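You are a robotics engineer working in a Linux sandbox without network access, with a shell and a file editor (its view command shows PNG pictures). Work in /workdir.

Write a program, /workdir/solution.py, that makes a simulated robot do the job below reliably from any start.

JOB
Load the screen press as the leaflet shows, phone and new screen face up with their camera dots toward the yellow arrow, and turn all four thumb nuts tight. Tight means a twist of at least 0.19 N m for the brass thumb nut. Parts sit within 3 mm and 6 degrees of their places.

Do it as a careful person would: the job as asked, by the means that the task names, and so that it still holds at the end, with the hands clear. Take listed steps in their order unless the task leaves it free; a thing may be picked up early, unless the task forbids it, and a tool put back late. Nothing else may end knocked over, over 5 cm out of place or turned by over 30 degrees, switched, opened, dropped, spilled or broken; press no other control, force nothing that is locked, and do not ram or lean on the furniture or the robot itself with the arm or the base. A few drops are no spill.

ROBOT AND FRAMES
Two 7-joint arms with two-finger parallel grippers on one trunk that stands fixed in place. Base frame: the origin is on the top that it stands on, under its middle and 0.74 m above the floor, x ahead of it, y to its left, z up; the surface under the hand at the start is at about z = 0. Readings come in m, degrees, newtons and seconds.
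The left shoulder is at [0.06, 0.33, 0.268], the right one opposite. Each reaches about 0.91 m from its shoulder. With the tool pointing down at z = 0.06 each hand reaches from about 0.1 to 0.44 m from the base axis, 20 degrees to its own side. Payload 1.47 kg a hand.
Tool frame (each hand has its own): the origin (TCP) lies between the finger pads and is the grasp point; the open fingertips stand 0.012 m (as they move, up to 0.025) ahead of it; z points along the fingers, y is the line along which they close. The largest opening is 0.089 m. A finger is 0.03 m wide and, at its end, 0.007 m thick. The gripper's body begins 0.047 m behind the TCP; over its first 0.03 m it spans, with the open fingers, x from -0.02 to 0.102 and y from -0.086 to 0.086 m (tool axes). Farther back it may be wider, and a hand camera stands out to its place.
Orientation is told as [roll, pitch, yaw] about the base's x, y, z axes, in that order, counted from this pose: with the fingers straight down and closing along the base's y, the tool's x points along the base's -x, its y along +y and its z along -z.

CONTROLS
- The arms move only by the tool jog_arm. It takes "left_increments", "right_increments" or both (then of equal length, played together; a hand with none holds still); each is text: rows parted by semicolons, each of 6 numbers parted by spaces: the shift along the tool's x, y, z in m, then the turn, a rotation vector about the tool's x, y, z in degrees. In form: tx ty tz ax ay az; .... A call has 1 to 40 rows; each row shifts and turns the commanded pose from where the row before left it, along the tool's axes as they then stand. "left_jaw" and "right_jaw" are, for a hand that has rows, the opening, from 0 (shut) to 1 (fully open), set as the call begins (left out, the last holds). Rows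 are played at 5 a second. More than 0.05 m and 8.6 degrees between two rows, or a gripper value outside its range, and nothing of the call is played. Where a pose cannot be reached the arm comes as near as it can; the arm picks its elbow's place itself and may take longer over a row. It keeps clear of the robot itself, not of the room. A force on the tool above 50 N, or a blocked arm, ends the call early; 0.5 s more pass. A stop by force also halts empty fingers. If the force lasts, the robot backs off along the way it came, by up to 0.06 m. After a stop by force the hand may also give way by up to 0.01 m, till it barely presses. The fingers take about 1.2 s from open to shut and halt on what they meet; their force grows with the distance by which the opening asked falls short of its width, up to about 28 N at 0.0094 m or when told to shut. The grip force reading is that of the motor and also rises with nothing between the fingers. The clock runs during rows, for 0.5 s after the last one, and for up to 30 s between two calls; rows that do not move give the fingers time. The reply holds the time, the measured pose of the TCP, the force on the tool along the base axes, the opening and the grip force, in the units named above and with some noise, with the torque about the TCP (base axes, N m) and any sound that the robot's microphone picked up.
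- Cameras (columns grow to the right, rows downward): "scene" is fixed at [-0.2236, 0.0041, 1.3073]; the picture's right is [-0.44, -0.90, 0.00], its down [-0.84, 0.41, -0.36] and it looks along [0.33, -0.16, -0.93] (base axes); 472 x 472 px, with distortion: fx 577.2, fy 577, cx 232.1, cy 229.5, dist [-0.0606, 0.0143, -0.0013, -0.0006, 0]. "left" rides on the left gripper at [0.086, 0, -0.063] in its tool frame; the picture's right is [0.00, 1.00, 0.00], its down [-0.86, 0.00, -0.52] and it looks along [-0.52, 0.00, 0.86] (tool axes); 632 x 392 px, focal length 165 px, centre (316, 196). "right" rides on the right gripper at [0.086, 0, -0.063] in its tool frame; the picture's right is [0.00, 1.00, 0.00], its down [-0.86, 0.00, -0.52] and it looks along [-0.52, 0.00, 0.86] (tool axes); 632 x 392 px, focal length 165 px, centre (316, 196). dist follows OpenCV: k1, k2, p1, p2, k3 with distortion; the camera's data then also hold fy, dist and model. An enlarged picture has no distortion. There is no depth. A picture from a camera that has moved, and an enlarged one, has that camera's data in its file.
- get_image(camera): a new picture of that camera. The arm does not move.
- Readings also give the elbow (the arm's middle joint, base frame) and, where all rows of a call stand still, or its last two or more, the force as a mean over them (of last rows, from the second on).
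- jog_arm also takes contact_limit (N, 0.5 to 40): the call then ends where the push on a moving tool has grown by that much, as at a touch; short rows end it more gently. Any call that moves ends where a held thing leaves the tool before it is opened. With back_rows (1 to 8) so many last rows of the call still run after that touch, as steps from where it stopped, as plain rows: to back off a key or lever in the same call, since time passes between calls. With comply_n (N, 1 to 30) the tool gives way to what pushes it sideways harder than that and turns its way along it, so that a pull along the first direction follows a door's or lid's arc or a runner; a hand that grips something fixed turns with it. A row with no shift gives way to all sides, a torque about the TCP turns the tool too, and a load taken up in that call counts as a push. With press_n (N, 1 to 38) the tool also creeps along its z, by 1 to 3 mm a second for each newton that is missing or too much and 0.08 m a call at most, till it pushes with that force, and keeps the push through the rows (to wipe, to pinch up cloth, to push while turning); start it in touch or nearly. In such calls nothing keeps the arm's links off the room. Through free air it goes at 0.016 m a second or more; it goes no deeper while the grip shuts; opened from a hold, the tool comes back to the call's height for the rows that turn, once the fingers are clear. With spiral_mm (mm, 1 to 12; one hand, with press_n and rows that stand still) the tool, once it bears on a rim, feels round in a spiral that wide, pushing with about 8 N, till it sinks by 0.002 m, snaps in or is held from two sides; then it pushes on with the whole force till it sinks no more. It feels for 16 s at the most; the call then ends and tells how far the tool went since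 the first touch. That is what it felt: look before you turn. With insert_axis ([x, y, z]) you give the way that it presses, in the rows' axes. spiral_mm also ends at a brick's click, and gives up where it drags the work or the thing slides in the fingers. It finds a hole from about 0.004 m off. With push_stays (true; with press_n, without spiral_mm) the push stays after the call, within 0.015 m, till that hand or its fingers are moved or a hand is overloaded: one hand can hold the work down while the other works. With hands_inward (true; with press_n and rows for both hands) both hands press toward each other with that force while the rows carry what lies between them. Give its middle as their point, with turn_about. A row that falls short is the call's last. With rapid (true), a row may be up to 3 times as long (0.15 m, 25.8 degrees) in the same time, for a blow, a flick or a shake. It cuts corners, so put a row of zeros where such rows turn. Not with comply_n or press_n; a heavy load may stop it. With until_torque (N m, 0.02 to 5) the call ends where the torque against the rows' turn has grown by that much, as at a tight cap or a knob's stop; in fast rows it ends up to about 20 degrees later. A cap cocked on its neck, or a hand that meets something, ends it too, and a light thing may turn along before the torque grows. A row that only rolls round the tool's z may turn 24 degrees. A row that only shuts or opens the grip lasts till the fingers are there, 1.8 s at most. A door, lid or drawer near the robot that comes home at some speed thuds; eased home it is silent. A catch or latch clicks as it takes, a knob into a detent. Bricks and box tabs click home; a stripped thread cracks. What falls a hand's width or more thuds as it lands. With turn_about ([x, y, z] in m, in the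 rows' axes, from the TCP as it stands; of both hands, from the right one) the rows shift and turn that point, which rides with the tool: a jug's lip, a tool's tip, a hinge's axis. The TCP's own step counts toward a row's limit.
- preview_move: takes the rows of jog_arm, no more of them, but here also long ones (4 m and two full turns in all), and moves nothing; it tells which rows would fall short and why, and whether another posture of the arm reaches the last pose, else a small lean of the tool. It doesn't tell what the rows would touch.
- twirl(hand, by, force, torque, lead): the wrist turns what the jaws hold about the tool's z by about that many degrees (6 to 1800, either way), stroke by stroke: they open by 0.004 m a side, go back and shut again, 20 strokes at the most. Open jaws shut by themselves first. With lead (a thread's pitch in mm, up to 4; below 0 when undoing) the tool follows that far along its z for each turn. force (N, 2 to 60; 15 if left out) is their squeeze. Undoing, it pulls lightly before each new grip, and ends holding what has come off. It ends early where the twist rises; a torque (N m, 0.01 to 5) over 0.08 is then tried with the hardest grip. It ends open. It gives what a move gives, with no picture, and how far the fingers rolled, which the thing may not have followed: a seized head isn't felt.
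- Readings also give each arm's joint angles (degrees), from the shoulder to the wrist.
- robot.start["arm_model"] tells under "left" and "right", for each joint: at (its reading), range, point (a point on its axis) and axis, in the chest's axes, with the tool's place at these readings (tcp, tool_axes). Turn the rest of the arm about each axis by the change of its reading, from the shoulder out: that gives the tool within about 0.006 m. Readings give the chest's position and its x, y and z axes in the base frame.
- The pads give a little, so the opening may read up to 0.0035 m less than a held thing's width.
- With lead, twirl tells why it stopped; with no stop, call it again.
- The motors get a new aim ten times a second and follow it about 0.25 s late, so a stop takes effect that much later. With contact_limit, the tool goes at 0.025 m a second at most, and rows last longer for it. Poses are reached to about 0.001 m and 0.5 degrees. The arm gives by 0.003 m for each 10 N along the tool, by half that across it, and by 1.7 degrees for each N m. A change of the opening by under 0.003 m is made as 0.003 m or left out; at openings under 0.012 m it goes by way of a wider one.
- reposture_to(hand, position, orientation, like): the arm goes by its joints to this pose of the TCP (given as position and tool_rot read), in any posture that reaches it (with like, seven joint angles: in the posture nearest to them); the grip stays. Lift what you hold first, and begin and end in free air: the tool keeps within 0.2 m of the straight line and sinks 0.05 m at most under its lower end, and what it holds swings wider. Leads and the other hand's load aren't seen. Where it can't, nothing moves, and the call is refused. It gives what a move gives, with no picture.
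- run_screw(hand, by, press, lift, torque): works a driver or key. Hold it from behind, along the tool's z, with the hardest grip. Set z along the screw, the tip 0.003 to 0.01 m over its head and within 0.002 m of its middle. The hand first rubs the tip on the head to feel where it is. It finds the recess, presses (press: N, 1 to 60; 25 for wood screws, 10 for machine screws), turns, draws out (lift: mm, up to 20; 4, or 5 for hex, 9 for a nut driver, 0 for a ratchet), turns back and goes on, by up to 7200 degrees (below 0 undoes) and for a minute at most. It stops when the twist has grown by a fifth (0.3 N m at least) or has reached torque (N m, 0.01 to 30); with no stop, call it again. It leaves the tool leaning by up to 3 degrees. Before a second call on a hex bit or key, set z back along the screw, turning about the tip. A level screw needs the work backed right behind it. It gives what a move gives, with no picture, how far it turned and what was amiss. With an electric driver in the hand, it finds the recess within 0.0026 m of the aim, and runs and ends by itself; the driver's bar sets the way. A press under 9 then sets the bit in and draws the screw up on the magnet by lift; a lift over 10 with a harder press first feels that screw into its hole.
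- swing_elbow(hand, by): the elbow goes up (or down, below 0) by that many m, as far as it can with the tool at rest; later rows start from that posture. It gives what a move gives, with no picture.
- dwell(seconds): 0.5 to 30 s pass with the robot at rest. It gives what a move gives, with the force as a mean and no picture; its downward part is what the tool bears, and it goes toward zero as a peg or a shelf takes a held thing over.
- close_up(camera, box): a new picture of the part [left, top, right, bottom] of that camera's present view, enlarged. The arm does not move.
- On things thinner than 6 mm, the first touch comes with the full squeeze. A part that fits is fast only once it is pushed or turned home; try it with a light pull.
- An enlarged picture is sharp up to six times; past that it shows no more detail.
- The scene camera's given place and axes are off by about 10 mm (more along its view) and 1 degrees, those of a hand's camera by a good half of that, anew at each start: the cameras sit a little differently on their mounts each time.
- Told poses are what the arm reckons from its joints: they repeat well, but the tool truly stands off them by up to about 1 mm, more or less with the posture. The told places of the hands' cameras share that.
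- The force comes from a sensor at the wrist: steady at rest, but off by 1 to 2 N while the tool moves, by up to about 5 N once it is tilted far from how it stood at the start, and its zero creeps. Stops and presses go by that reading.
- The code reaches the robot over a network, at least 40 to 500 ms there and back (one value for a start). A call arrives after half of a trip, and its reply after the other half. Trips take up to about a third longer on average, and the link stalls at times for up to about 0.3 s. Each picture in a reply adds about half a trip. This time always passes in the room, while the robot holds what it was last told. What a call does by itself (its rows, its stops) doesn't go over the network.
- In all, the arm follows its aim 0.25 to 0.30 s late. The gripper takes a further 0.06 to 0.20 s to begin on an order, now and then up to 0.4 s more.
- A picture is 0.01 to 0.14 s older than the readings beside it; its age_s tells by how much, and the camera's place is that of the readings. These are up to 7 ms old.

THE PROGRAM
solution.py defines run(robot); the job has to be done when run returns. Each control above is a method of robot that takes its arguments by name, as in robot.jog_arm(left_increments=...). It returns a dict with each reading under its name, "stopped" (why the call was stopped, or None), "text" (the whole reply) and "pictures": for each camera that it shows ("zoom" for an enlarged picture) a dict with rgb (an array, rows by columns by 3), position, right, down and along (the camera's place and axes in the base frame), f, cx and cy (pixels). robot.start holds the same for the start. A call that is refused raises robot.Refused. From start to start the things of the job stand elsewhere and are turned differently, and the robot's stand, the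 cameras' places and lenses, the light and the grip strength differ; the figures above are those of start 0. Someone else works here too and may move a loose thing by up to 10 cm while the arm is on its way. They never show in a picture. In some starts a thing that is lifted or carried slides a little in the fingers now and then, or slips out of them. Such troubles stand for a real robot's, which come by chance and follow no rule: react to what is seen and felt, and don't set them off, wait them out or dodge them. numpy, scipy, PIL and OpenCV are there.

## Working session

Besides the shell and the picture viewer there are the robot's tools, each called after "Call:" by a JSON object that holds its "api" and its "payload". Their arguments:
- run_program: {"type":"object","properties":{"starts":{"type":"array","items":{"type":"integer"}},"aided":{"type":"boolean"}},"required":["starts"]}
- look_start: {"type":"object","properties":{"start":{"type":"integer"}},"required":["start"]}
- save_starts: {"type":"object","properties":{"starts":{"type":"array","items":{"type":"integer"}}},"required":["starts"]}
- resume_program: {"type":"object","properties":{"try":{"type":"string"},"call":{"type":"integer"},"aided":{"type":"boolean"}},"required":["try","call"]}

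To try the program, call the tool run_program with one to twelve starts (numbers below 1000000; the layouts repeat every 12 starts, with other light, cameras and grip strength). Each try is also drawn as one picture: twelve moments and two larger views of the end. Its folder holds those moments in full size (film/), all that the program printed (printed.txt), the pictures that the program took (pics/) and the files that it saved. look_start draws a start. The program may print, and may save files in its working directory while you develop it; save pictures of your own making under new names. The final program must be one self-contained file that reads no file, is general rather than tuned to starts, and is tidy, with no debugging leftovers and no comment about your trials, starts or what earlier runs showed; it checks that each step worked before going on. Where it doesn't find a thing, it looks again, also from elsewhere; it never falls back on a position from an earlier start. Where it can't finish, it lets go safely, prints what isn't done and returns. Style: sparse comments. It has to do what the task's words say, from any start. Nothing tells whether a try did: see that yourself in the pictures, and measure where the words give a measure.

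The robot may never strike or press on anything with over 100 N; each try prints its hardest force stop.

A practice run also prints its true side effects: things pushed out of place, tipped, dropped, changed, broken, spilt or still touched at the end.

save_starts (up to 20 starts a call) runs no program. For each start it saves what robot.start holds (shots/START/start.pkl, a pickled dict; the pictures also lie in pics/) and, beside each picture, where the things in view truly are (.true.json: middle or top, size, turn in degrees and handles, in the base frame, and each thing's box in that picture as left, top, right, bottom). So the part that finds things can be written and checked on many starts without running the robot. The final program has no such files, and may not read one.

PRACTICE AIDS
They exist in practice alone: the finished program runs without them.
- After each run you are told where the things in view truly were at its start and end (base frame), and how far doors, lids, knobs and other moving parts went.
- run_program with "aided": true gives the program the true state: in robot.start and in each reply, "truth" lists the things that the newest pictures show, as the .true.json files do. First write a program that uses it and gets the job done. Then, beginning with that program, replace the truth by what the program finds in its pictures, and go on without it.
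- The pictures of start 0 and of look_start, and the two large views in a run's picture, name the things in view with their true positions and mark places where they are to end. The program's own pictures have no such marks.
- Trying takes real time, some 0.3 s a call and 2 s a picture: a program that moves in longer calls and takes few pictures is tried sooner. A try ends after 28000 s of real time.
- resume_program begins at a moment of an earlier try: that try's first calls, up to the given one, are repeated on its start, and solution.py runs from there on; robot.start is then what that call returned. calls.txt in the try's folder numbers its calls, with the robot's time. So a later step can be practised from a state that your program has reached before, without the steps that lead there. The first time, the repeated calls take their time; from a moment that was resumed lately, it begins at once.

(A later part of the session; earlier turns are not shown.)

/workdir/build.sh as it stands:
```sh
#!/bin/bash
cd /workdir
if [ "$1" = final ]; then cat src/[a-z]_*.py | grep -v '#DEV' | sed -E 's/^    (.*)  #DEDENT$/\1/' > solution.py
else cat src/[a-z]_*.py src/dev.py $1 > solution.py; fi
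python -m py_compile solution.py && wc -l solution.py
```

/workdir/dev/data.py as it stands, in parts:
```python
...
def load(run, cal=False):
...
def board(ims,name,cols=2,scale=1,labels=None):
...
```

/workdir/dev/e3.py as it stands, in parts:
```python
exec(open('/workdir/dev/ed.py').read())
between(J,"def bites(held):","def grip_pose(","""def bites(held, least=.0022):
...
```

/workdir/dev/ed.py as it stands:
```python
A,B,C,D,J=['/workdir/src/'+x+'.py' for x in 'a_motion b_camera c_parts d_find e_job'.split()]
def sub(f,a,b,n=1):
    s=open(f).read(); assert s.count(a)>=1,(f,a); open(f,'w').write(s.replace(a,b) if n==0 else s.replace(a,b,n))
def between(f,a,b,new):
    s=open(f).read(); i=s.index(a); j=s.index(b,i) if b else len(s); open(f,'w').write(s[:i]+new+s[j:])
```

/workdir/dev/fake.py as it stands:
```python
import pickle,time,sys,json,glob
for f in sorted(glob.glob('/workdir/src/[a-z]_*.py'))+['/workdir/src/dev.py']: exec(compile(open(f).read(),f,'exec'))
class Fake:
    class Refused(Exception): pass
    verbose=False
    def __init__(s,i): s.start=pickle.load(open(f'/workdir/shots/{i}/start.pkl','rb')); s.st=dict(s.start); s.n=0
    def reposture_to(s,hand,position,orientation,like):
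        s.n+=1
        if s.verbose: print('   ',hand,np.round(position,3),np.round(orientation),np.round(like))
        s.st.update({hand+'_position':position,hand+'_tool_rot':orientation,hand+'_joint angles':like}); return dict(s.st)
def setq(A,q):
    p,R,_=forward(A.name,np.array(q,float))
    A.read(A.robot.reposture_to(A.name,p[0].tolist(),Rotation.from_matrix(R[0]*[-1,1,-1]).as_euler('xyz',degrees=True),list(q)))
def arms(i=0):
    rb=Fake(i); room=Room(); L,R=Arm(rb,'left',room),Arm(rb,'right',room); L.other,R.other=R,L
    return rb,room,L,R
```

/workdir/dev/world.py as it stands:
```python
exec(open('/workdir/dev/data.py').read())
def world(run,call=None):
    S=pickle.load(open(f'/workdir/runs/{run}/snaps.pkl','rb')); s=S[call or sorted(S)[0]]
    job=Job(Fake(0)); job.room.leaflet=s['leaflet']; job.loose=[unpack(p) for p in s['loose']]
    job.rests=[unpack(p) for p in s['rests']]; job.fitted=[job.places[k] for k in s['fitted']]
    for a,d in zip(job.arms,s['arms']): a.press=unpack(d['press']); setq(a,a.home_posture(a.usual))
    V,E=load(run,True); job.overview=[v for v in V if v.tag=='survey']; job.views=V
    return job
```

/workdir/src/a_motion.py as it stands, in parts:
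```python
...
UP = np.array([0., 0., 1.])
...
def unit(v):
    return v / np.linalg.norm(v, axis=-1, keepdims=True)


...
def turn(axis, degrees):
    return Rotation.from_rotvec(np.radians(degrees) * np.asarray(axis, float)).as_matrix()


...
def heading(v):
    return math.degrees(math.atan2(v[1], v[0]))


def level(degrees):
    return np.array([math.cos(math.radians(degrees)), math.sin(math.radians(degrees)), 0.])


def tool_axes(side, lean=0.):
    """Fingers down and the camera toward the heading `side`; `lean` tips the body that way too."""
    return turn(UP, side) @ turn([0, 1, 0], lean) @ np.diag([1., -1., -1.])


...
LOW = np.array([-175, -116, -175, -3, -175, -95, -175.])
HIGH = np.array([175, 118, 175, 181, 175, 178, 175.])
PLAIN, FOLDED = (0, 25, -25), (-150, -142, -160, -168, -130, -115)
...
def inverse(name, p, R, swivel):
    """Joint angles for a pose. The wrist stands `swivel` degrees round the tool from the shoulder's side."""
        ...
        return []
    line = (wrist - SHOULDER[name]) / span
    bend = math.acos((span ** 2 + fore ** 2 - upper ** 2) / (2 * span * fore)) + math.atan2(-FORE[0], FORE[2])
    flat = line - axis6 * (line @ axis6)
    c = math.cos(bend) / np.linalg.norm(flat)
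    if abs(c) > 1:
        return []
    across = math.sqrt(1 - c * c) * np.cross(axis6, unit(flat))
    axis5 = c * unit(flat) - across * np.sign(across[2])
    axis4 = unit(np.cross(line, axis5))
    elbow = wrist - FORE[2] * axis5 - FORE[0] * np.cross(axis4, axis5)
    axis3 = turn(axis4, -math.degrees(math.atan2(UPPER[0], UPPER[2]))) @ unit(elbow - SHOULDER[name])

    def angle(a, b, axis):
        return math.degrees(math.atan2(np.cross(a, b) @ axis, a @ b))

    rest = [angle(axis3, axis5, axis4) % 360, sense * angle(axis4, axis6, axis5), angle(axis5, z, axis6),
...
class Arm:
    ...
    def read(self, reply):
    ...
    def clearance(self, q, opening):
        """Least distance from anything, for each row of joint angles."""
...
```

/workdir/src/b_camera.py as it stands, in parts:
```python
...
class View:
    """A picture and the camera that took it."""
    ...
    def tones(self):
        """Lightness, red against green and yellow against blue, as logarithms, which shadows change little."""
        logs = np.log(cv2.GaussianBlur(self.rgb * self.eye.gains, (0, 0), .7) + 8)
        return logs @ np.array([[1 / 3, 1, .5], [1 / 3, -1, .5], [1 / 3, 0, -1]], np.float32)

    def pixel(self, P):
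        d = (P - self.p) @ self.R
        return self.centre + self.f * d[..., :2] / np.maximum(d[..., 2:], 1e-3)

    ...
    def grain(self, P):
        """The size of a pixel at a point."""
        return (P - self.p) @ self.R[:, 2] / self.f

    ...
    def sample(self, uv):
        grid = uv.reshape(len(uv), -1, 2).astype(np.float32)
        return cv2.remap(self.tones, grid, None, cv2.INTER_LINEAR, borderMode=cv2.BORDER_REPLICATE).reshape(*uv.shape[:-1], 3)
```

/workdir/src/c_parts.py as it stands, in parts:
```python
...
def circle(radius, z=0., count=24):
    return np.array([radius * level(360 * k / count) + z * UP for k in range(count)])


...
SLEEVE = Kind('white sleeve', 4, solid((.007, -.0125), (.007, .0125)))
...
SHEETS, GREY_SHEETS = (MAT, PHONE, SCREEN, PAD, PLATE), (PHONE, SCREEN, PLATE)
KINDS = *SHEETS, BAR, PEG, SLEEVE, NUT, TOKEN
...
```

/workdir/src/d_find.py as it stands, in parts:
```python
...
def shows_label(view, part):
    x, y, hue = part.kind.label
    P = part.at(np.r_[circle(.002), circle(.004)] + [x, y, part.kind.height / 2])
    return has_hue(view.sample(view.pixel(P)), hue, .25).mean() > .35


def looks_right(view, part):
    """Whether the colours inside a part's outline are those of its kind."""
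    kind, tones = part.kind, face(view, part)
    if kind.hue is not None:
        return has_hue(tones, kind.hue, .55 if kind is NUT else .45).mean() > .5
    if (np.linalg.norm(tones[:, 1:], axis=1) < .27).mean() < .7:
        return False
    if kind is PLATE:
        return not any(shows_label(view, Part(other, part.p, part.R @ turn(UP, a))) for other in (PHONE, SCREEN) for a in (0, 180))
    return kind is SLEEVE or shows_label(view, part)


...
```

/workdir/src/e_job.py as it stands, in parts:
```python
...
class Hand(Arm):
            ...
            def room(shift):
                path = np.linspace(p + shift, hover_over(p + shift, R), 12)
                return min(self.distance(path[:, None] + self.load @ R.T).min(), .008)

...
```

```bash
cd /workdir; python - <<'EOF'
exec(open('/workdir/dev/ed.py').read())
sub(A,"across * np.sign(across[2])","across * math.copysign(1, across[2])")
sub(C,"""    return kind is SLEEVE or shows_label(view, part)""","""    if kind is SLEEVE:
        return np.percentile(tones[:, 0], 70) > np.median(view.tones[::8, ::8, 0]) + .1
    return shows_label(view, part)""") if False else None
sub(D,"""    return kind is SLEEVE or shows_label(view, part)""","""    if kind is SLEEVE:
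        return np.percentile(tones[:, 0], 70) > np.median(view.tones[::8, ::8, 0]) + .1
    return shows_label(view, part)""")
EOF
./build.sh; cat > dev/t46.py <<'EOF'
exec(open('/workdir/dev/world.py').read())
job=world('037_start88')
for name in ('right','left'):
    arm=getattr(job,name); print(name,'home q',arm.q.round())
    out=[]
    for x,y,z,phi,roll in itertools.product((.27,.33),(-.06,0,.06),(.18,.25),(90,),(0,90,180,270)):
        d=level(phi)*(1 if name=='right' else -1); X=turn(d,roll)@UP; R=np.array([X,np.cross(d,X),d]).T; p=np.array([x,y,z])-.02*d
        for fam,W in (('P',PLAIN),('F',FOLDED)):
            for sw in W:
                qs=[inverse(name,at,R,sw) for at in (p,p-.07*d)]
                if all(qs):
                    c=arm.clearance(np.array([q[0] for q in qs]),.07).min()
                    if c>0.005: out.append((fam,x,y,z,roll,sw,round(c,3),qs[0][0].round().astype(int).tolist())); break
    for fam in 'PF':
        o=[r for r in out if r[0]==fam]; print(fam,len(o),collections.Counter(r[4] for r in o))
        for r in [r for r in o if r[1:4] in ((.33,0,.18),(.27,0,.18))]: print('  ',*r[1:])
EOF
python dev/t46.py
```

```text
2061 solution.py
right home q [ 55. -23. -83. 126. 154. -59.  -0.]
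P 10 Counter({0: 3, 90: 3, 180: 3, 270: 1})
F 16 Counter({0: 4, 90: 4, 180: 4, 270: 4})
left home q [ -6. -38.   0. 158.   0.  60.   0.]
P 0 Counter()
F 0 Counter()
```

```bash
cd /workdir; cat > dev/t46.py <<'EOF'
exec(open('/workdir/dev/world.py').read())
job=world('037_start88')
for phi,tilt in ((90,0),(90,25),(60,0),(120,0)):
  for M in ([.33,0,.2],[.27,0,.16],[.36,0,.28]):
    for name in ('right','left'):
        arm=getattr(job,name); out=[]
        d=level(phi)*(1 if name=='right' else -1); d=unit(d-math.tan(math.radians(tilt))*UP); X=unit(UP-d*d[2]); R=np.array([X,np.cross(d,X),d]).T; p=np.array(M)-.02*d
        for sw in range(-180,180,15):
            qs=[inverse(name,at,R,sw) for at in (p,p-.07*d)]
            if all(qs):
                c=arm.clearance(np.array([q[0] for q in qs]),.07).min()
                out.append((sw,round(c,3),qs[0][0].round().astype(int).tolist()))
        good=[o for o in out if o[1]>.005]
        print(phi,tilt,M,name[0],len(out),[o[0] for o in good],max(out,key=lambda o:o[1],default=(0,))[1:])
EOF
python dev/t46.py | sed 's/np.float64//'
```

```text
90 0 [0.33, 0, 0.2] r 5 [-60, -45] ((0.044), [-74, -32, 90, 160, 117, 113, -150])
90 0 [0.33, 0, 0.2] l 5 [] ((-0.088), [-74, -32, 90, 160, 117, 113, -150])
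90 0 [0.27, 0, 0.16] r 6 [-75] ((0.006), [100, 17, -79, 168, 114, 102, -165])
90 0 [0.27, 0, 0.16] l 6 [] ((-0.055), [100, 17, -79, 168, 114, 102, -165])
90 0 [0.36, 0, 0.28] r 6 [-45, -30, 15, 105] ((0.069), [15, 23, -4, 142, -78, -89, 15])
90 0 [0.36, 0, 0.28] l 6 [105] ((0.062), [15, 23, -4, 142, -78, -89, 15])
90 25 [0.33, 0, 0.2] r 14 [-150, -135, -120, -30, -15, 0, 15, 30, 45, 60, 120, 135, 150, 165] ((0.139), [-60, 72, 106, 141, 133, -22, 158])
90 25 [0.33, 0, 0.2] l 14 [] ((-0.024), [-60, 42, 75, 144, -117, -27, 38])
90 25 [0.27, 0, 0.16] r 9 [-150, -135, -120, 120, 135, 150, 165] ((0.069), [-65, 63, 97, 150, 157, -8, 130])
90 25 [0.27, 0, 0.16] l 9 [] ((-0.078), [-66, 62, 79, 152, -144, -8, 55])
90 25 [0.36, 0, 0.28] r 13 [-180, -135, -120, -30, -15, 0, 15, 30, 45, 60, 135, 150, 165] ((0.132), [-56, 71, 114, 128, 140, -33, 157])
90 25 [0.36, 0, 0.28] l 13 [-30, 135] ((0.052), [-60, 20, 76, 133, -113, -48, 52])
60 0 [0.33, 0, 0.2] r 3 [] ((0.001), [-79, 95, 72, 164, 161, 26, 90])
60 0 [0.33, 0, 0.2] l 8 [-60] ((0.068), [-10, 21, 24, 132, 70, 92, -150])
60 0 [0.27, 0, 0.16] r 1 [] ((-0.036), [-83, 96, 53, 170, 143, 29, 90])
60 0 [0.27, 0, 0.16] l 9 [] ((0.005), [-48, 40, 64, 144, 57, 65, -150])
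60 0 [0.36, 0, 0.28] r 4 [-75] ((0.007), [47, -32, -10, 168, 150, 47, -165])
60 0 [0.36, 0, 0.28] l 8 [-45] ((0.044), [-46, 23, 62, 128, 65, 86, -135])
120 0 [0.33, 0, 0.2] r 8 [] ((0.001), [-10, 21, 24, 132, 70, 92, -150])
120 0 [0.33, 0, 0.2] l 2 [] ((-0.135), [-77, 86, 77, 165, 156, 30, 105])
120 0 [0.27, 0, 0.16] r 9 [-60, -45, -30, -15] ((0.031), [-48, 40, 64, 144, 57, 65, -150])
120 0 [0.27, 0, 0.16] l 0 [] ()
120 0 [0.36, 0, 0.28] r 7 [-45, -30, -15] ((0.02), [-46, 23, 62, 128, 65, 86, -135])
120 0 [0.36, 0, 0.28] l 4 [] ((-0.059), [47, -32, -10, 168, 150, 47, -165])
```

```bash
cd /workdir; cat > dev/t47.py <<'EOF'
exec(open('/workdir/dev/world.py').read())
job=world('037_start88'); job.room.leaflet=None
@functools.lru_cache(None)
def feas(name,M,phi,tilt,cam):
    arm=getattr(job,name)   # tool points toward heading phi, tilt from vertical; cam 1 = camera up
    R=tool_axes(phi,-tilt) if cam==1 else tool_axes(phi+180,tilt)
    p=np.array(M)-.025*R[:,2]; best=None
    for sw in arm.usual:
        qs=[inverse(name,at,R,sw) for at in (p,p-.07*R[:,2])]
        if all(qs):
            q=np.array([q[0] for q in qs]); c=arm.clearance(q,.07).min(); m=np.minimum(q-LOW,HIGH-q)[:,[1,3,5,6]].min()
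            s=min(c*1000/1.5,m)
            if s>10 and (best is None or s>best[0]): best=(round(s),sw,q[0].round().astype(int).tolist())
    return best
for M in [(x,y,z) for x in (.26,.31) for y in (-.15,-.05) for z in (.2,)]:
    for name in ('right','left'):
        base=90 if name=='right' else -90
        print(M,name[0],' | '.join('%d: '%(d)+','.join('%s%d'%('ud'[cam<0],max([t for t in (45,55,65,75,90) if feas(name,M,base+d,t,cam)],default=0)) for cam in (1,-1)) for d in (-45,-30,-15,0,15,30,45)),flush=True)
EOF
python dev/t47.py
```

```text
(0.26, -0.15, 0.2) r -45: u0,d0 | -30: u45,d45 | -15: u55,d55 | 0: u75,d75 | 15: u75,d75 | 30: u75,d75 | 45: u65,d65
(0.26, -0.15, 0.2) l -45: u75,d75 | -30: u65,d65 | -15: u55,d55 | 0: u55,d55 | 15: u90,d90 | 30: u65,d65 | 45: u75,d75
(0.26, -0.05, 0.2) r -45: u55,d55 | -30: u55,d55 | -15: u0,d55 | 0: u75,d75 | 15: u75,d75 | 30: u75,d75 | 45: u65,d65
(0.26, -0.05, 0.2) l -45: u65,d65 | -30: u55,d55 | -15: u45,d45 | 0: u45,d45 | 15: u45,d45 | 30: u0,d0 | 45: u0,d0
(0.31, -0.15, 0.2) r -45: u45,d45 | -30: u0,d45 | -15: u75,d75 | 0: u75,d75 | 15: u75,d75 | 30: u65,d65 | 45: u0,d0
(0.31, -0.15, 0.2) l -45: u65,d65 | -30: u75,d75 | -15: u55,d55 | 0: u55,d55 | 15: u90,d90 | 30: u75,d75 | 45: u65,d65
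(0.31, -0.05, 0.2) r -45: u55,d55 | -30: u45,d55 | -15: u75,d75 | 0: u75,d75 | 15: u75,d75 | 30: u65,d65 | 45: u45,d45
(0.31, -0.05, 0.2) l -45: u65,d65 | -30: u65,d65 | -15: u55,d55 | 0: u45,d45 | 15: u45,d45 | 30: u45,d45 | 45: u45,d0
```

```bash
cd /workdir; cat > dev/sheets.py <<'EOF'
exec(open('/workdir/dev/data.py').read())
NAMES={k.name:k for k in KINDS}
def sheets():
    D=pickle.load(open('/workdir/dev/sheets.pkl','rb'))
    for d in D:
        vs=[]
        for k in d['views']:
            v=View.__new__(View); v.__dict__.update(k); v.eye=types.SimpleNamespace(gains=k['gains']); vs.append(v)
        d['views']=vs; d['kind']=NAMES[d['kind']]; d['p']=np.array(d['t']['centre'])
    return D
EOF
cat > dev/t48.py <<'EOF'
exec(open('/workdir/dev/sheets.py').read())
D=sheets(); ims=[]; S=collections.defaultdict(list)
for d in D:
    if d['kind'] in GREY_SHEETS and not d['wide']:
        for v in d['views']:
            t=v.sample(v.pixel(d['p']+np.r_[circle(.008),circle(.016)])); m=np.median(t,0); rel=m[0]-np.median(v.tones[::8,::8,0])
            if d['t']['tilt']>90: print(d['run'],d['t']['tilt'],m.round(2),round(heading(m[1:])),round(rel,2))
            else: S[d['kind'].name].append(rel)
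            if d['t']['tilt']>30:
                uv=v.pixel(d['p']); s=100/(.085/v.grain(d['p'])); ims.append(255*(cv2.warpAffine(v.rgb,np.array([[s,0,100-s*uv[0]],[0,s,100-s*uv[1]]]),(200,200),flags=cv2.INTER_AREA)/255.)**.8)
for k,x in S.items(): print(k,np.percentile(x,[0,5,25,50,75,95,100]).round(2))
board(ims,'a',6)
EOF
python dev/t48.py
```

```text
034_start63 148 [ 4.53  0.68 -0.5 ] -36 -0.01
034_start63 148 [ 4.63  0.64 -0.47] -36 -0.02
pressure plate [-0.27 -0.14  0.45  0.66  0.91  1.1   1.25]
phone [0.11 0.23 0.34 0.41 0.5  0.71 0.74]
new screen [-1.03 -1.01 -0.97 -0.89 -0.72  0.69  1.  ]
```

View /workdir/v/a.png

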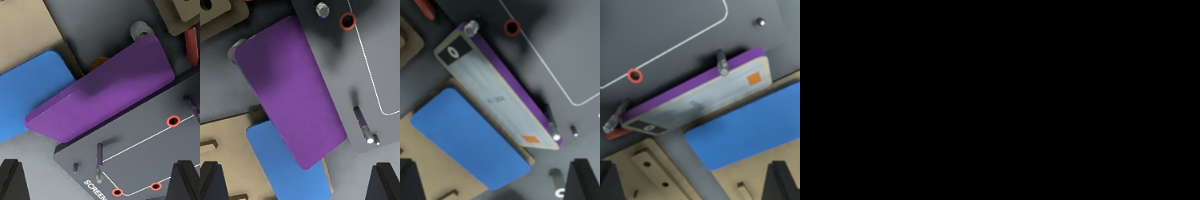

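```bash
cd /workdir && wc -l src/*.py solution.py dev/drops.py && cat build.sh && cat dev/ed.py && cat dev/drops.py
```

```text
   419 src/a_motion.py
    95 src/b_camera.py
   311 src/c_parts.py
   296 src/d_find.py
    53 src/dev.py
   887 src/e_job.py
  2061 solution.py
    48 dev/drops.py
  4170 total
#!/bin/bash
cd /workdir
if [ "$1" = final ]; then cat src/[a-z]_*.py | grep -v '#DEV' | sed -E 's/^    (.*)  #DEDENT$/\1/' > solution.py
else cat src/[a-z]_*.py src/dev.py $1 > solution.py; fi
python -m py_compile solution.py && wc -l solution.py
A,B,C,D,J=['/workdir/src/'+x+'.py' for x in 'a_motion b_camera c_parts d_find e_job'.split()]
def sub(f,a,b,n=1):
    s=open(f).read(); assert s.count(a)>=1,(f,a); open(f,'w').write(s.replace(a,b) if n==0 else s.replace(a,b,n))
def between(f,a,b,new):
    s=open(f).read(); i=s.index(a); j=s.index(b,i) if b else len(s); open(f,'w').write(s[:i]+new+s[j:])

RNG, DROP = [None], [None]
_pick, _follow, _follow_up, _search, _advance, _run = Job.pick, Arm.follow, Job.follow_up, Job.search, Job.advance, run
def let_fall(arm, places=(), axes=()):
    jaw = arm.jaw
    log('DROP', arm.held.kind.name, arm.p.round(3), 'call', CALLS[0])
    _follow(arm, places, axes, 4, **{arm.name + '_jaw': (arm.opening + .012) / OPEN}); arm.grip(jaw)
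    arm.reply['stopped'] = 'forced drop'
def pick(self, part, place):
    if RNG[0] is None: RNG[0] = np.random.default_rng(int(self.robot.start['pictures'].get('scene', dict(rgb=np.ones(1)))['rgb'].sum()))
    DROP[0] = None
    arm = _pick(self, part, place)
    if place and not getattr(place, 'dropped', False) and not part.astray:
        place.dropped = True
        if RNG[0].random() < {PEG: .2, SLEEVE: .25, NUT: .35, TOKEN: .5}.get(part.kind, .45):
            u = RNG[0].random()
            if u < .25: let_fall(arm); raise Trouble('forced drop')
            DROP[0] = RNG[0].random() if u < .9 else 1.
    return arm
def follow(self, places, axes, rest=1, **o):
    if self.held and DROP[0] is not None and len(places) > 2 and not o and min(p[2] for p in places) > .11:
        n = max(1, round(DROP[0] * len(places))); DROP[0] = None
        _follow(self, places[:n], axes[:n], 0); let_fall(self, places[n:n + 2], axes[n:n + 2]); return self.reply
    return _follow(self, places, axes, rest, **o)
def follow_up(self, clue):
    _follow_up(self, clue)
    T = self.hands_for(clue.p)[0].eye.truth or []
    log('  truth', [(t['centre'], t['tilt']) for t in T if clue.kind.name.split()[-1] in t['name'] and np.abs((t['centre'] - clue.p)[:2]).max() < clue.reach])
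def search(self, kind):
    if self.searches[kind] > 1:
        log('GIVEN UP', kind.name); print('GIVEN UP', kind.name)
        self.searches[kind] = 0
        gone = [p for p in self.todo if p.kind is kind][-1]
        self.places.remove(gone)
        if kind in SHEETS:
            for p in self.todo:
                if p.kind in (*SHEETS, BAR, NUT): p.p[2] -= kind.height * (p.kind in SHEETS)
    else:
        _search(self, kind); self.clues = self.clues[:6]
def advance(self):
    if CALLS[0] > 1300: raise Hopeless('cap')
    if self.todo: _advance(self)
def run(robot):
    if 'truth' in robot.start:
        Job.pick, Arm.follow, Job.follow_up, Job.search, Job.advance = pick, follow, follow_up, search, advance
        Job.tighten = lambda self, nut: 0
        Job.tighten_all = lambda self: 0
    _run(robot)
```

```bash
cd /workdir && cat src/a_motion.py
```

```text
"""Load the screen press as its leaflet shows and tighten the four thumb nuts."""
import collections
import contextlib
import functools
import itertools
import math
import re

import cv2
import numpy as np
from scipy.ndimage import gaussian_filter1d, map_coordinates
from scipy.optimize import least_squares
from scipy.spatial.transform import Rotation

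UP = np.array([0., 0., 1.])
OPEN = .0889
HOVER = .125
CLUTTER = .066
Pose = collections.namedtuple('Pose', 'p R')


class Trouble(Exception):
    """A step did not work, but may be tried again."""


class Unreachable(Trouble):
    """The arm has no way to a pose."""


class Hopeless(Exception):
    """The job cannot go on."""


def unit(v):
    return v / np.linalg.norm(v, axis=-1, keepdims=True)


def wrap(a):
    return (a + 180) % 360 - 180


def turn(axis, degrees):
    return Rotation.from_rotvec(np.radians(degrees) * np.asarray(axis, float)).as_matrix()


def angle_of(R):
    return math.degrees(Rotation.from_matrix(R).magnitude())


def heading(v):
    return math.degrees(math.atan2(v[1], v[0]))


def level(degrees):
    return np.array([math.cos(math.radians(degrees)), math.sin(math.radians(degrees)), 0.])


def tool_axes(side, lean=0.):
    """Fingers down and the camera toward the heading `side`; `lean` tips the body that way too."""
    return turn(UP, side) @ turn([0, 1, 0], lean) @ np.diag([1., -1., -1.])


def tip_depth(opening):
    """How far the fingertips stand ahead of the TCP."""
    return math.sqrt(.055 ** 2 - (.0355 - (OPEN - opening) / 2) ** 2) - .0300


# ---------------------------------------------------------------- kinematics

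SHOULDER = {'left': np.array([.06, .33, .268]), 'right': np.array([.06, -.33, .268])}
SENSE = {'left': -1, 'right': 1}
UPPER, FORE = np.array([.0525, 0, .293]), np.array([-.0775, 0, .3425])
WRIST_OFFSET, HAND_LENGTH = .076, .2468
LOW = np.array([-175, -116, -175, -3, -175, -95, -175.])
HIGH = np.array([175, 118, 175, 181, 175, 178, 175.])
PLAIN, FOLDED = (0, 25, -25), (-150, -142, -160, -168, -130, -115)
HOME = {'left': np.array([.33, .36, .18]), 'right': np.array([.28, -.54, .18])}


def forward(name, q):
    """TCP, tool axes and balls (x, y, z, radius) round the links, for rows of joint angles."""
    q = np.radians(np.atleast_2d(q))
    R, frames = np.eye(3), []
    for j in range(7):
        R = R @ Rotation.from_rotvec(q[:, j, None] * ([0, 1, 0] if j % 2 else SENSE[name] * UP)).as_matrix()
        frames.append(R)
    shoulder = SHOULDER[name]
    elbow = shoulder + frames[2] @ UPPER
    wrist = elbow + frames[3] @ FORE
    neck = wrist - WRIST_OFFSET * frames[5][:, :, 0]
    links = ((shoulder, 0, [(0, s * .045, 0, .06) for s in (-1, 1)]),
             (shoulder, 2, [(0, 0, z, .058) for z in (.1, .2)]),
             (elbow, 3, [(0, s * .045, 0, .058) for s in (-1, 1)] + [(-.0775, 0, z, .052) for z in (.06, .15, .24)]),
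             (wrist, 4, [(0, s * .045, 0, .05) for s in (-1, 1)]),
             (neck, 6, [(0, 0, z, .045) for z in (0, .05, .1)]))
    balls = [np.c_[base + frames[j] @ b[:3], np.full(len(q), b[3])] for base, j, some in links for b in some]
    return neck + HAND_LENGTH * R[:, :, 2], R * [-1, -1, 1], np.stack(balls, 1)


def inverse(name, p, R, swivel):
    """Joint angles for a pose. The wrist stands `swivel` degrees round the tool from the shoulder's side."""
    sense, z = SENSE[name], R[:, 2]
    neck = p - HAND_LENGTH * z
    back = (SHOULDER[name] - neck) * [1, 1, 0]
    aside = turn(-z, swivel * sense) @ unit(back - z * (back @ z))
    wrist, axis6 = neck + WRIST_OFFSET * aside, np.cross(z, aside)
    span = np.linalg.norm(wrist - SHOULDER[name])
    upper, fore = np.linalg.norm(UPPER), np.linalg.norm(FORE)
    if not abs(upper - fore) < span < upper + fore:
        return []
    line = (wrist - SHOULDER[name]) / span
    bend = math.acos((span ** 2 + fore ** 2 - upper ** 2) / (2 * span * fore)) + math.atan2(-FORE[0], FORE[2])
    flat = line - axis6 * (line @ axis6)
    c = math.cos(bend) / np.linalg.norm(flat)
    if abs(c) > 1:
        return []
    across = math.sqrt(1 - c * c) * np.cross(axis6, unit(flat))
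    axis5 = c * unit(flat) - across * math.copysign(1, across[2])
    axis4 = unit(np.cross(line, axis5))
    elbow = wrist - FORE[2] * axis5 - FORE[0] * np.cross(axis4, axis5)
    axis3 = turn(axis4, -math.degrees(math.atan2(UPPER[0], UPPER[2]))) @ unit(elbow - SHOULDER[name])

    def angle(a, b, axis):
        return math.degrees(math.atan2(np.cross(a, b) @ axis, a @ b))

    rest = [angle(axis3, axis5, axis4) % 360, sense * angle(axis4, axis6, axis5), angle(axis5, z, axis6),
            sense * angle(axis6, -R[:, 1], z)]
    axis2 = unit(np.cross(UP, axis3))
    found = [np.r_[sense * angle(np.array([0, 1., 0]), a, UP), angle(UP, axis3, a), sense * angle(a, axis4, axis3), rest]
             for a in (-axis2, axis2)]
    q = min(found, key=lambda q: abs(q[0]) + abs(q[2]))
    return [q] if (q > LOW + 4).all() and (q < HIGH - [5, 5, 5, 3, 5, 5, 8]).all() else []


def finger_points(opening):
    tip, y = tip_depth(opening), opening / 2
    side = [(x, y + t, tip - up) for x in np.linspace(-.015, .015, 7)
            for t, up in ((.001, 0), (.007, 0), (.007, .007), (.0125, .013), (.0125, .025), (.0125, .036), (.019, .046))]
    return np.array([(a, s * b, c) for a, b, c in side for s in (-1, 1)])


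def body_points(opening):
    points = [(x * half, y, z) for half, z in ((.02, -.042), (.026, -.07), (.034, -.1))
              for x in (-1, 1) for y in np.linspace(-.052, .052, 5)]
    points += [(0, s * (.054 + .37 * opening), -.035 - .35 * opening) for s in (-1, 1)]
    points += [(x, y, z) for x, z in ((.075, -.055), (.102, -.047), (.106, -.075), (.09, -.12), (.06, -.13))
               for y in (-.018, .018)]
    points += [(-.055, y, z) for y in (-.015, .015) for z in (-.08, -.12)]
    return np.array(points)


def box_distance(P, middle, half):
    d = np.abs(P - middle) - half
    return np.linalg.norm(np.maximum(d, 0), axis=-1) + np.minimum(d.max(-1), 0)


def post_distance(P, xy, radius, top):
    d = np.stack([np.linalg.norm(P[..., :2] - xy[:2], axis=-1) - radius, P[..., 2] - top], -1)
    return np.linalg.norm(np.maximum(d, 0), axis=-1) + np.minimum(d.max(-1), 0)


def trunk_distance(P):
    """Distance from the robot's mast, and from the columns of its arms with the space that it keeps round them."""
    x, y, z = np.moveaxis(P, -1, 0)
    gaps = [np.hypot(x + .015 + .25 * np.maximum(z - .125, 0), y) - .024, post_distance(P, np.zeros(2), .052, .05),
            post_distance(P, np.zeros(2), .042, .09), box_distance(P, [-.019, 0, .106], [.091, .027, .022])]
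    for base in SHOULDER.values():
        guard = np.minimum(post_distance(P, base, .08, .1), post_distance(P, base, .069, .13))
        gaps += [post_distance(P, base, .065, .014), post_distance(P, base, .048, .33), np.maximum(guard, .033 - z),
                 box_distance(P, base * [1, 1, 0] + [-.06, 0, .02], [.045, .03, .03])]
    return np.min(gaps, 0)


class Room:
    """What stands fixed round the arms."""
    LEAFLET_WIDTH, LEAFLET_HEIGHT, LEAFLET_SLOPE = .43, .262, 58.

    def __init__(self):
        self.leaflet = None

    def leaflet_distance(self, P):
        foot, facing, half = (np.array([.43, -.15, 0]), 0., .33) if self.leaflet is None else self.leaflet
        d = (P - foot) @ turn(UP, facing)
        slope = level(self.LEAFLET_SLOPE)
        d = np.stack([d[..., 2] * slope[0] - d[..., 0] * slope[1], np.abs(d[..., 1]) - half,
                      d[..., 2] - self.LEAFLET_HEIGHT], -1)
        return np.linalg.norm(np.maximum(d, 0), axis=-1) + np.minimum(d.max(-1), 0)

    def distance(self, P):
        """Distance from the walls, the furniture behind and the leaflet."""
        x, y, z = np.moveaxis(P, -1, 0)
        return np.min([.625 - x, y + .82, .56 - y, np.maximum(x + .15, z - .36), self.leaflet_distance(P)], 0)

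    def shows(self, camera, P):
        """Whether points lie on the bench with nothing fixed in front of them."""
        ray = P[..., None, :] + np.linspace(0, .8, 12)[:, None] * (camera - P[..., None, :])
        gap = np.minimum(self.distance(ray), trunk_distance(ray)).min(-1)
        return (gap > 0) & (P[..., 0] > -.13) & (P[..., 1] < .325)


def row_text(rows):
    return '; '.join(' '.join('%.6f' % v for v in row) for row in rows)


class Arm:
    def __init__(self, robot, name, room):
        self.robot, self.name, self.room = robot, name, room
        self.other = None
        self.load = np.empty((0, 3))
        self.parked = forward(name, self.home_posture(PLAIN if name == 'left' else FOLDED))[2][0]
        self.read(robot.start)
        self.jaw = self.opening

    def read(self, reply):
        name = self.name
        self.reply = reply
        self.p = np.array(reply[name + '_position'], float)
        self.R = Rotation.from_euler('xyz', reply[name + '_tool_rot'], degrees=True).as_matrix() * [-1, 1, -1]
        self.q = np.array(reply[name + '_joint angles'], float)
        self.opening = reply[name + '_opening']
        self.force = np.array(reply.get(name + '_mean force', reply[name + '_force']), float)
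        self.torque = np.array(reply[name + '_wrist_torque'], float)
        return reply

    @property
    def pose(self):
        return Pose(self.p, self.R)

    def distance(self, P):
        """Distance of points from the room, the trunk and the other arm, which waits at its home."""
        balls = self.other.parked
        other = (np.linalg.norm(P[..., None, :] - balls[:, :3], axis=-1) - balls[:, 3]).min(-1) - .04
        return np.min([self.room.distance(P) - .008, trunk_distance(P), other], 0)

    def hand_points(self, p, R, opening):
        points = np.r_[body_points(opening), finger_points(opening)[::5], self.load]
        return p[:, None] + points @ R.transpose(0, 2, 1)

    def clearance(self, q, opening):
        """Least distance from anything, for each row of joint angles."""
        p, R, balls = forward(self.name, q)
        P, links = self.hand_points(p, R, opening), balls[:, 4:]
        heights = links[..., 2] + np.eye(links.shape[1])[-1] * .025 - CLUTTER
        fixed = (np.minimum(self.distance(links[..., :3]), heights) - links[..., 3]).min(1)
        end = np.concatenate([np.dstack([P, np.zeros(P.shape[:2])]), balls[:, 9:]], 1)
        own = np.linalg.norm(end[:, :, None, :3] - balls[:, None, :4, :3], axis=-1) - end[..., 3:] - balls[:, None, :4, 3]
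        fore = np.linalg.norm(P[:, :, None] - balls[:, None, 6:9, :3], axis=-1) - balls[:, None, 6:9, 3]
        return np.min([self.distance(P).min(1), fixed, own.min((1, 2)) + .004, fore.min((1, 2)) + .004], 0)

    def posture(self, poses, wrists, opening=None):
        """A posture for the first pose from which the others can be reached as well; or None."""
        for swivel in wrists:
            found = []
            for p, R in poses:
                found += inverse(self.name, p, R, swivel)
            if len(found) == len(poses) and np.ptp(found, axis=0)[6] < 90:
                if self.clearance(np.array(found), opening or self.opening).min() > 0:
                    return found[0]

    @staticmethod
    def wrists_of(q):
        return FOLDED if abs(q[4]) > 90 else PLAIN

    def polar(self, pose):
        """A pose as bearing and distance from the shoulder, height, the camera's heading and the tool's tilt."""
        d, tilt = pose.p - SHOULDER[self.name], Rotation.align_vectors(pose.R[:, 2], -UP)[0]
        return np.r_[heading(d), np.hypot(*d[:2]), pose.p[2], heading(tilt.inv().apply(pose.R[:, 0])),
                     tilt.as_rotvec(degrees=True)[:2]]

    def last_joint(self, state):
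        """About where the last joint would stand at a polar pose."""
        d = state - self.polar(self.pose)
        return self.q[6] - SENSE[self.name] * (d[3] - d[0])

    def path(self, stops, pace=1.):
        """Places and axes of the rows that lead evenly through some polar poses."""
        states = []
        for a, b in zip(stops, stops[1:]):
            d = b - a
            length = np.linalg.norm([math.radians(d[0]) * max(a[1], b[1]), d[1], d[2]])
            states += list(np.linspace(a, b, int(max(length / .035, np.linalg.norm(d[3:]) / 7.8) / pace) + 2)[1:])
        places = [SHOULDER[self.name] * [1, 1, 0] + s[1] * level(s[0]) + s[2] * UP for s in states]
        return np.array(places), np.array([turn([s[4], s[5], 0], 1) @ tool_axes(s[3]) for s in states])

    def gaps(self, stops):
        """The clearance of the hand along a path."""
        return self.distance(self.hand_points(*self.path([stops[0]] + stops), self.opening)).min(1)

    def ways_out(self, state):
        """Lists of polar poses that lead from one into the open."""
        x, y, z = self.path([state, state])[0][0]
        wide = self.polar(Pose(np.array([np.clip(x, .26, .31), y, max(z, HOVER)]), tool_axes(0)))
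        outward = state + [0, max(0, .2 - state[1]), 0, 0, 0, 0]
        return [[]] + [first + [wide + [0, 0, 0, state[3] + along, 0, 0]]
                       for first in ([], [outward]) for along in {0, round(wide[0] - state[0])}]

    def routes(self, goal, last_joint):
        """The clear routes to a pose, the shorter ones first."""
        start, end = self.polar(self.pose), self.polar(goal)
        end[3] += 360 * round(SENSE[self.name] * (self.last_joint(end) - last_joint) / 360)
        routes = [[start, *a, *b[::-1], end] for a in self.ways_out(start) for b in self.ways_out(end)]
        for stops in sorted(routes, key=lambda stops: len(self.path(stops, 2)[0]) + len(stops)):
            if all(abs(self.last_joint(stop)) < 178 for stop in stops[1:-1]):
                gaps = self.gaps(stops)
                if gaps.min() > min(.008, gaps[0] - .001, gaps[-1] - .001):
                    yield stops

    def can_follow(self, places, axes):
        """Whether the robot itself finds all these poses in reach."""
        text = self.robot.preview_move(**{self.name + '_increments': row_text(self.rows(places, axes))})['text']
        if 'fall short' in text: log('preview', self.name, self.q.round(), len(places), places[-1].round(3), round(heading(axes[-1][:, 0])), text[:REFUSAL].replace('\n', ' '))  #DEV
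        return 'fall short' not in text

    def try_routes(self, goal, last_joint, then=()):
        for stops in itertools.islice(self.routes(goal, last_joint), 3):
            places, axes = self.path(stops, 3)
            if self.can_follow([*places, *then], [*axes] + [goal.R] * len(then)):
                stopped = self.follow(*self.path(stops, 1 if not len(self.load) else .8))['stopped']
                if stopped:
                    raise Trouble(stopped)
                if np.linalg.norm(self.p - goal.p) > .005: log('fell short', self.name, self.q, goal.p, self.p)  #DEV
                return np.linalg.norm(self.p - goal.p) < .01
        return False

    def travel(self, goal, q, then=()):
        """Go through free air to a pose for which q is a posture, provided that the places `then` are in reach from it."""
        wrists = self.wrists_of(q)
        if wrists is self.wrists_of(self.q) and self.try_routes(goal, q[6], then):
            return
        if not (self.reposture(wrists) and self.try_routes(goal, q[6], then)):
            raise Unreachable('the %s arm finds no way' % self.name)

    def park(self, last_joint=None):
        if last_joint is None and np.linalg.norm(self.p - HOME[self.name]) < .02:
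            return
        last_joint = np.clip(self.q[6], -120, 120) if last_joint is None else last_joint
        home = self.polar(Pose(HOME[self.name], tool_axes(0)))
        goal = Pose(HOME[self.name], tool_axes(SENSE[self.name] * (self.last_joint(home) - last_joint)))
        if not self.try_routes(goal, last_joint):
            self.go(np.r_[self.p[:2], max(self.p[2], goal.p[2])])
            self.swing(self.home_posture(self.wrists_of(self.q)))

    def home_posture(self, wrists):
        side = heading(HOME[self.name] - SHOULDER[self.name]) + wrists[0] * SENSE[self.name]
        return inverse(self.name, HOME[self.name], tool_axes(side), wrists[0])[0]

    def reposture(self, wrists):
        """Take up the standard posture in the open; tells whether that changed anything."""
        q = self.home_posture(wrists)
        if np.abs(q - self.q).max() < 10:
            return False
        self.park(q[6])
        self.swing(q)
        return True

    def swing(self, q):
        """Go by the joints to a posture, in short stretches where the robot refuses a long one."""
        (p,), (R,), _ = forward(self.name, q)
        angles = Rotation.from_matrix(R * [-1, 1, -1]).as_euler('xyz', degrees=True)
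        try:
            self.read(self.robot.reposture_to(hand=self.name, position=p.tolist(), orientation=angles.tolist(), like=q.tolist()))
        except self.robot.Refused:
            log('refused', self.name, self.q.round(), q.round(), p.round(3))  #DEV
            if np.abs(q - self.q).max() < 25:
                raise Unreachable('the %s arm is refused its way' % self.name) from None
            self.swing((self.q + q) / 2)
            self.swing(q)
        if np.abs(q - self.q).max() > 25: log('other posture', self.name, q.round(), self.q)  #DEV
        if self.reply['stopped']:
            raise Trouble(self.reply['stopped'])

    def jog(self, rows, **options):
        return self.read(self.robot.jog_arm(**{self.name + '_increments': row_text(rows)}, **options))

    def rows(self, places, axes):
        poses = [self.pose, *zip(places, axes)]
        return [np.r_[(b - a) @ A, Rotation.from_matrix(A.T @ B).as_rotvec(degrees=True)]
                for (a, A), (b, B) in zip(poses, poses[1:])]

    def follow(self, places, axes, rest=1, **options):
        """Jog through a row of poses."""
        rows = self.rows(places, axes) + [np.zeros(6)] * rest
        for first in range(0, len(rows), 40):
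            if self.jog(rows[first:first + 40], **options)['stopped']:
                break
        return self.reply

    def roll(self, degrees):
        """Turn the tool about its own axis."""
        count = int(abs(degrees) / 16) + 1
        if self.jog([[0, 0, 0, 0, 0, degrees / count]] * count + [np.zeros(6)])['stopped']:
            raise Trouble(self.reply['stopped'])

    def move(self, p, R=None, step=.03, **options):
        """Go in a straight line; returns why the move was stopped, if it was."""
        spin = np.zeros(3) if R is None else Rotation.from_matrix(self.R.T @ R).as_rotvec(degrees=True)
        n = int(max(np.linalg.norm(p - self.p) / step, np.linalg.norm(spin) / 7)) + 1
        shares = np.arange(1, n + 1) / n
        return self.follow([self.p + t * (p - self.p) for t in shares], [self.R @ turn(spin, t) for t in shares],
                           **options)['stopped']

    def go(self, p, R=None, **options):
        stopped = self.move(p, R, **options)
        if stopped or np.linalg.norm(self.p - p) > .005:
            raise Trouble(stopped or 'the %s arm fell short' % self.name)

    def settle(self, p, R, within=.0002):
        for _ in range(4):
            if np.linalg.norm(self.p - p) < within and angle_of(self.R.T @ R) < .25:
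                break
            self.go(p, R, rest=2)

    def rest(self):
        self.jog([np.zeros(6)] * 3)

    def grip(self, opening):
        self.jaw = float(np.clip(opening, 0, OPEN))
        rows = 3 + int(abs(self.opening - self.jaw) / .014)
        self.jog([np.zeros(6)] * rows, **{self.name + '_jaw': self.jaw / OPEN})
```

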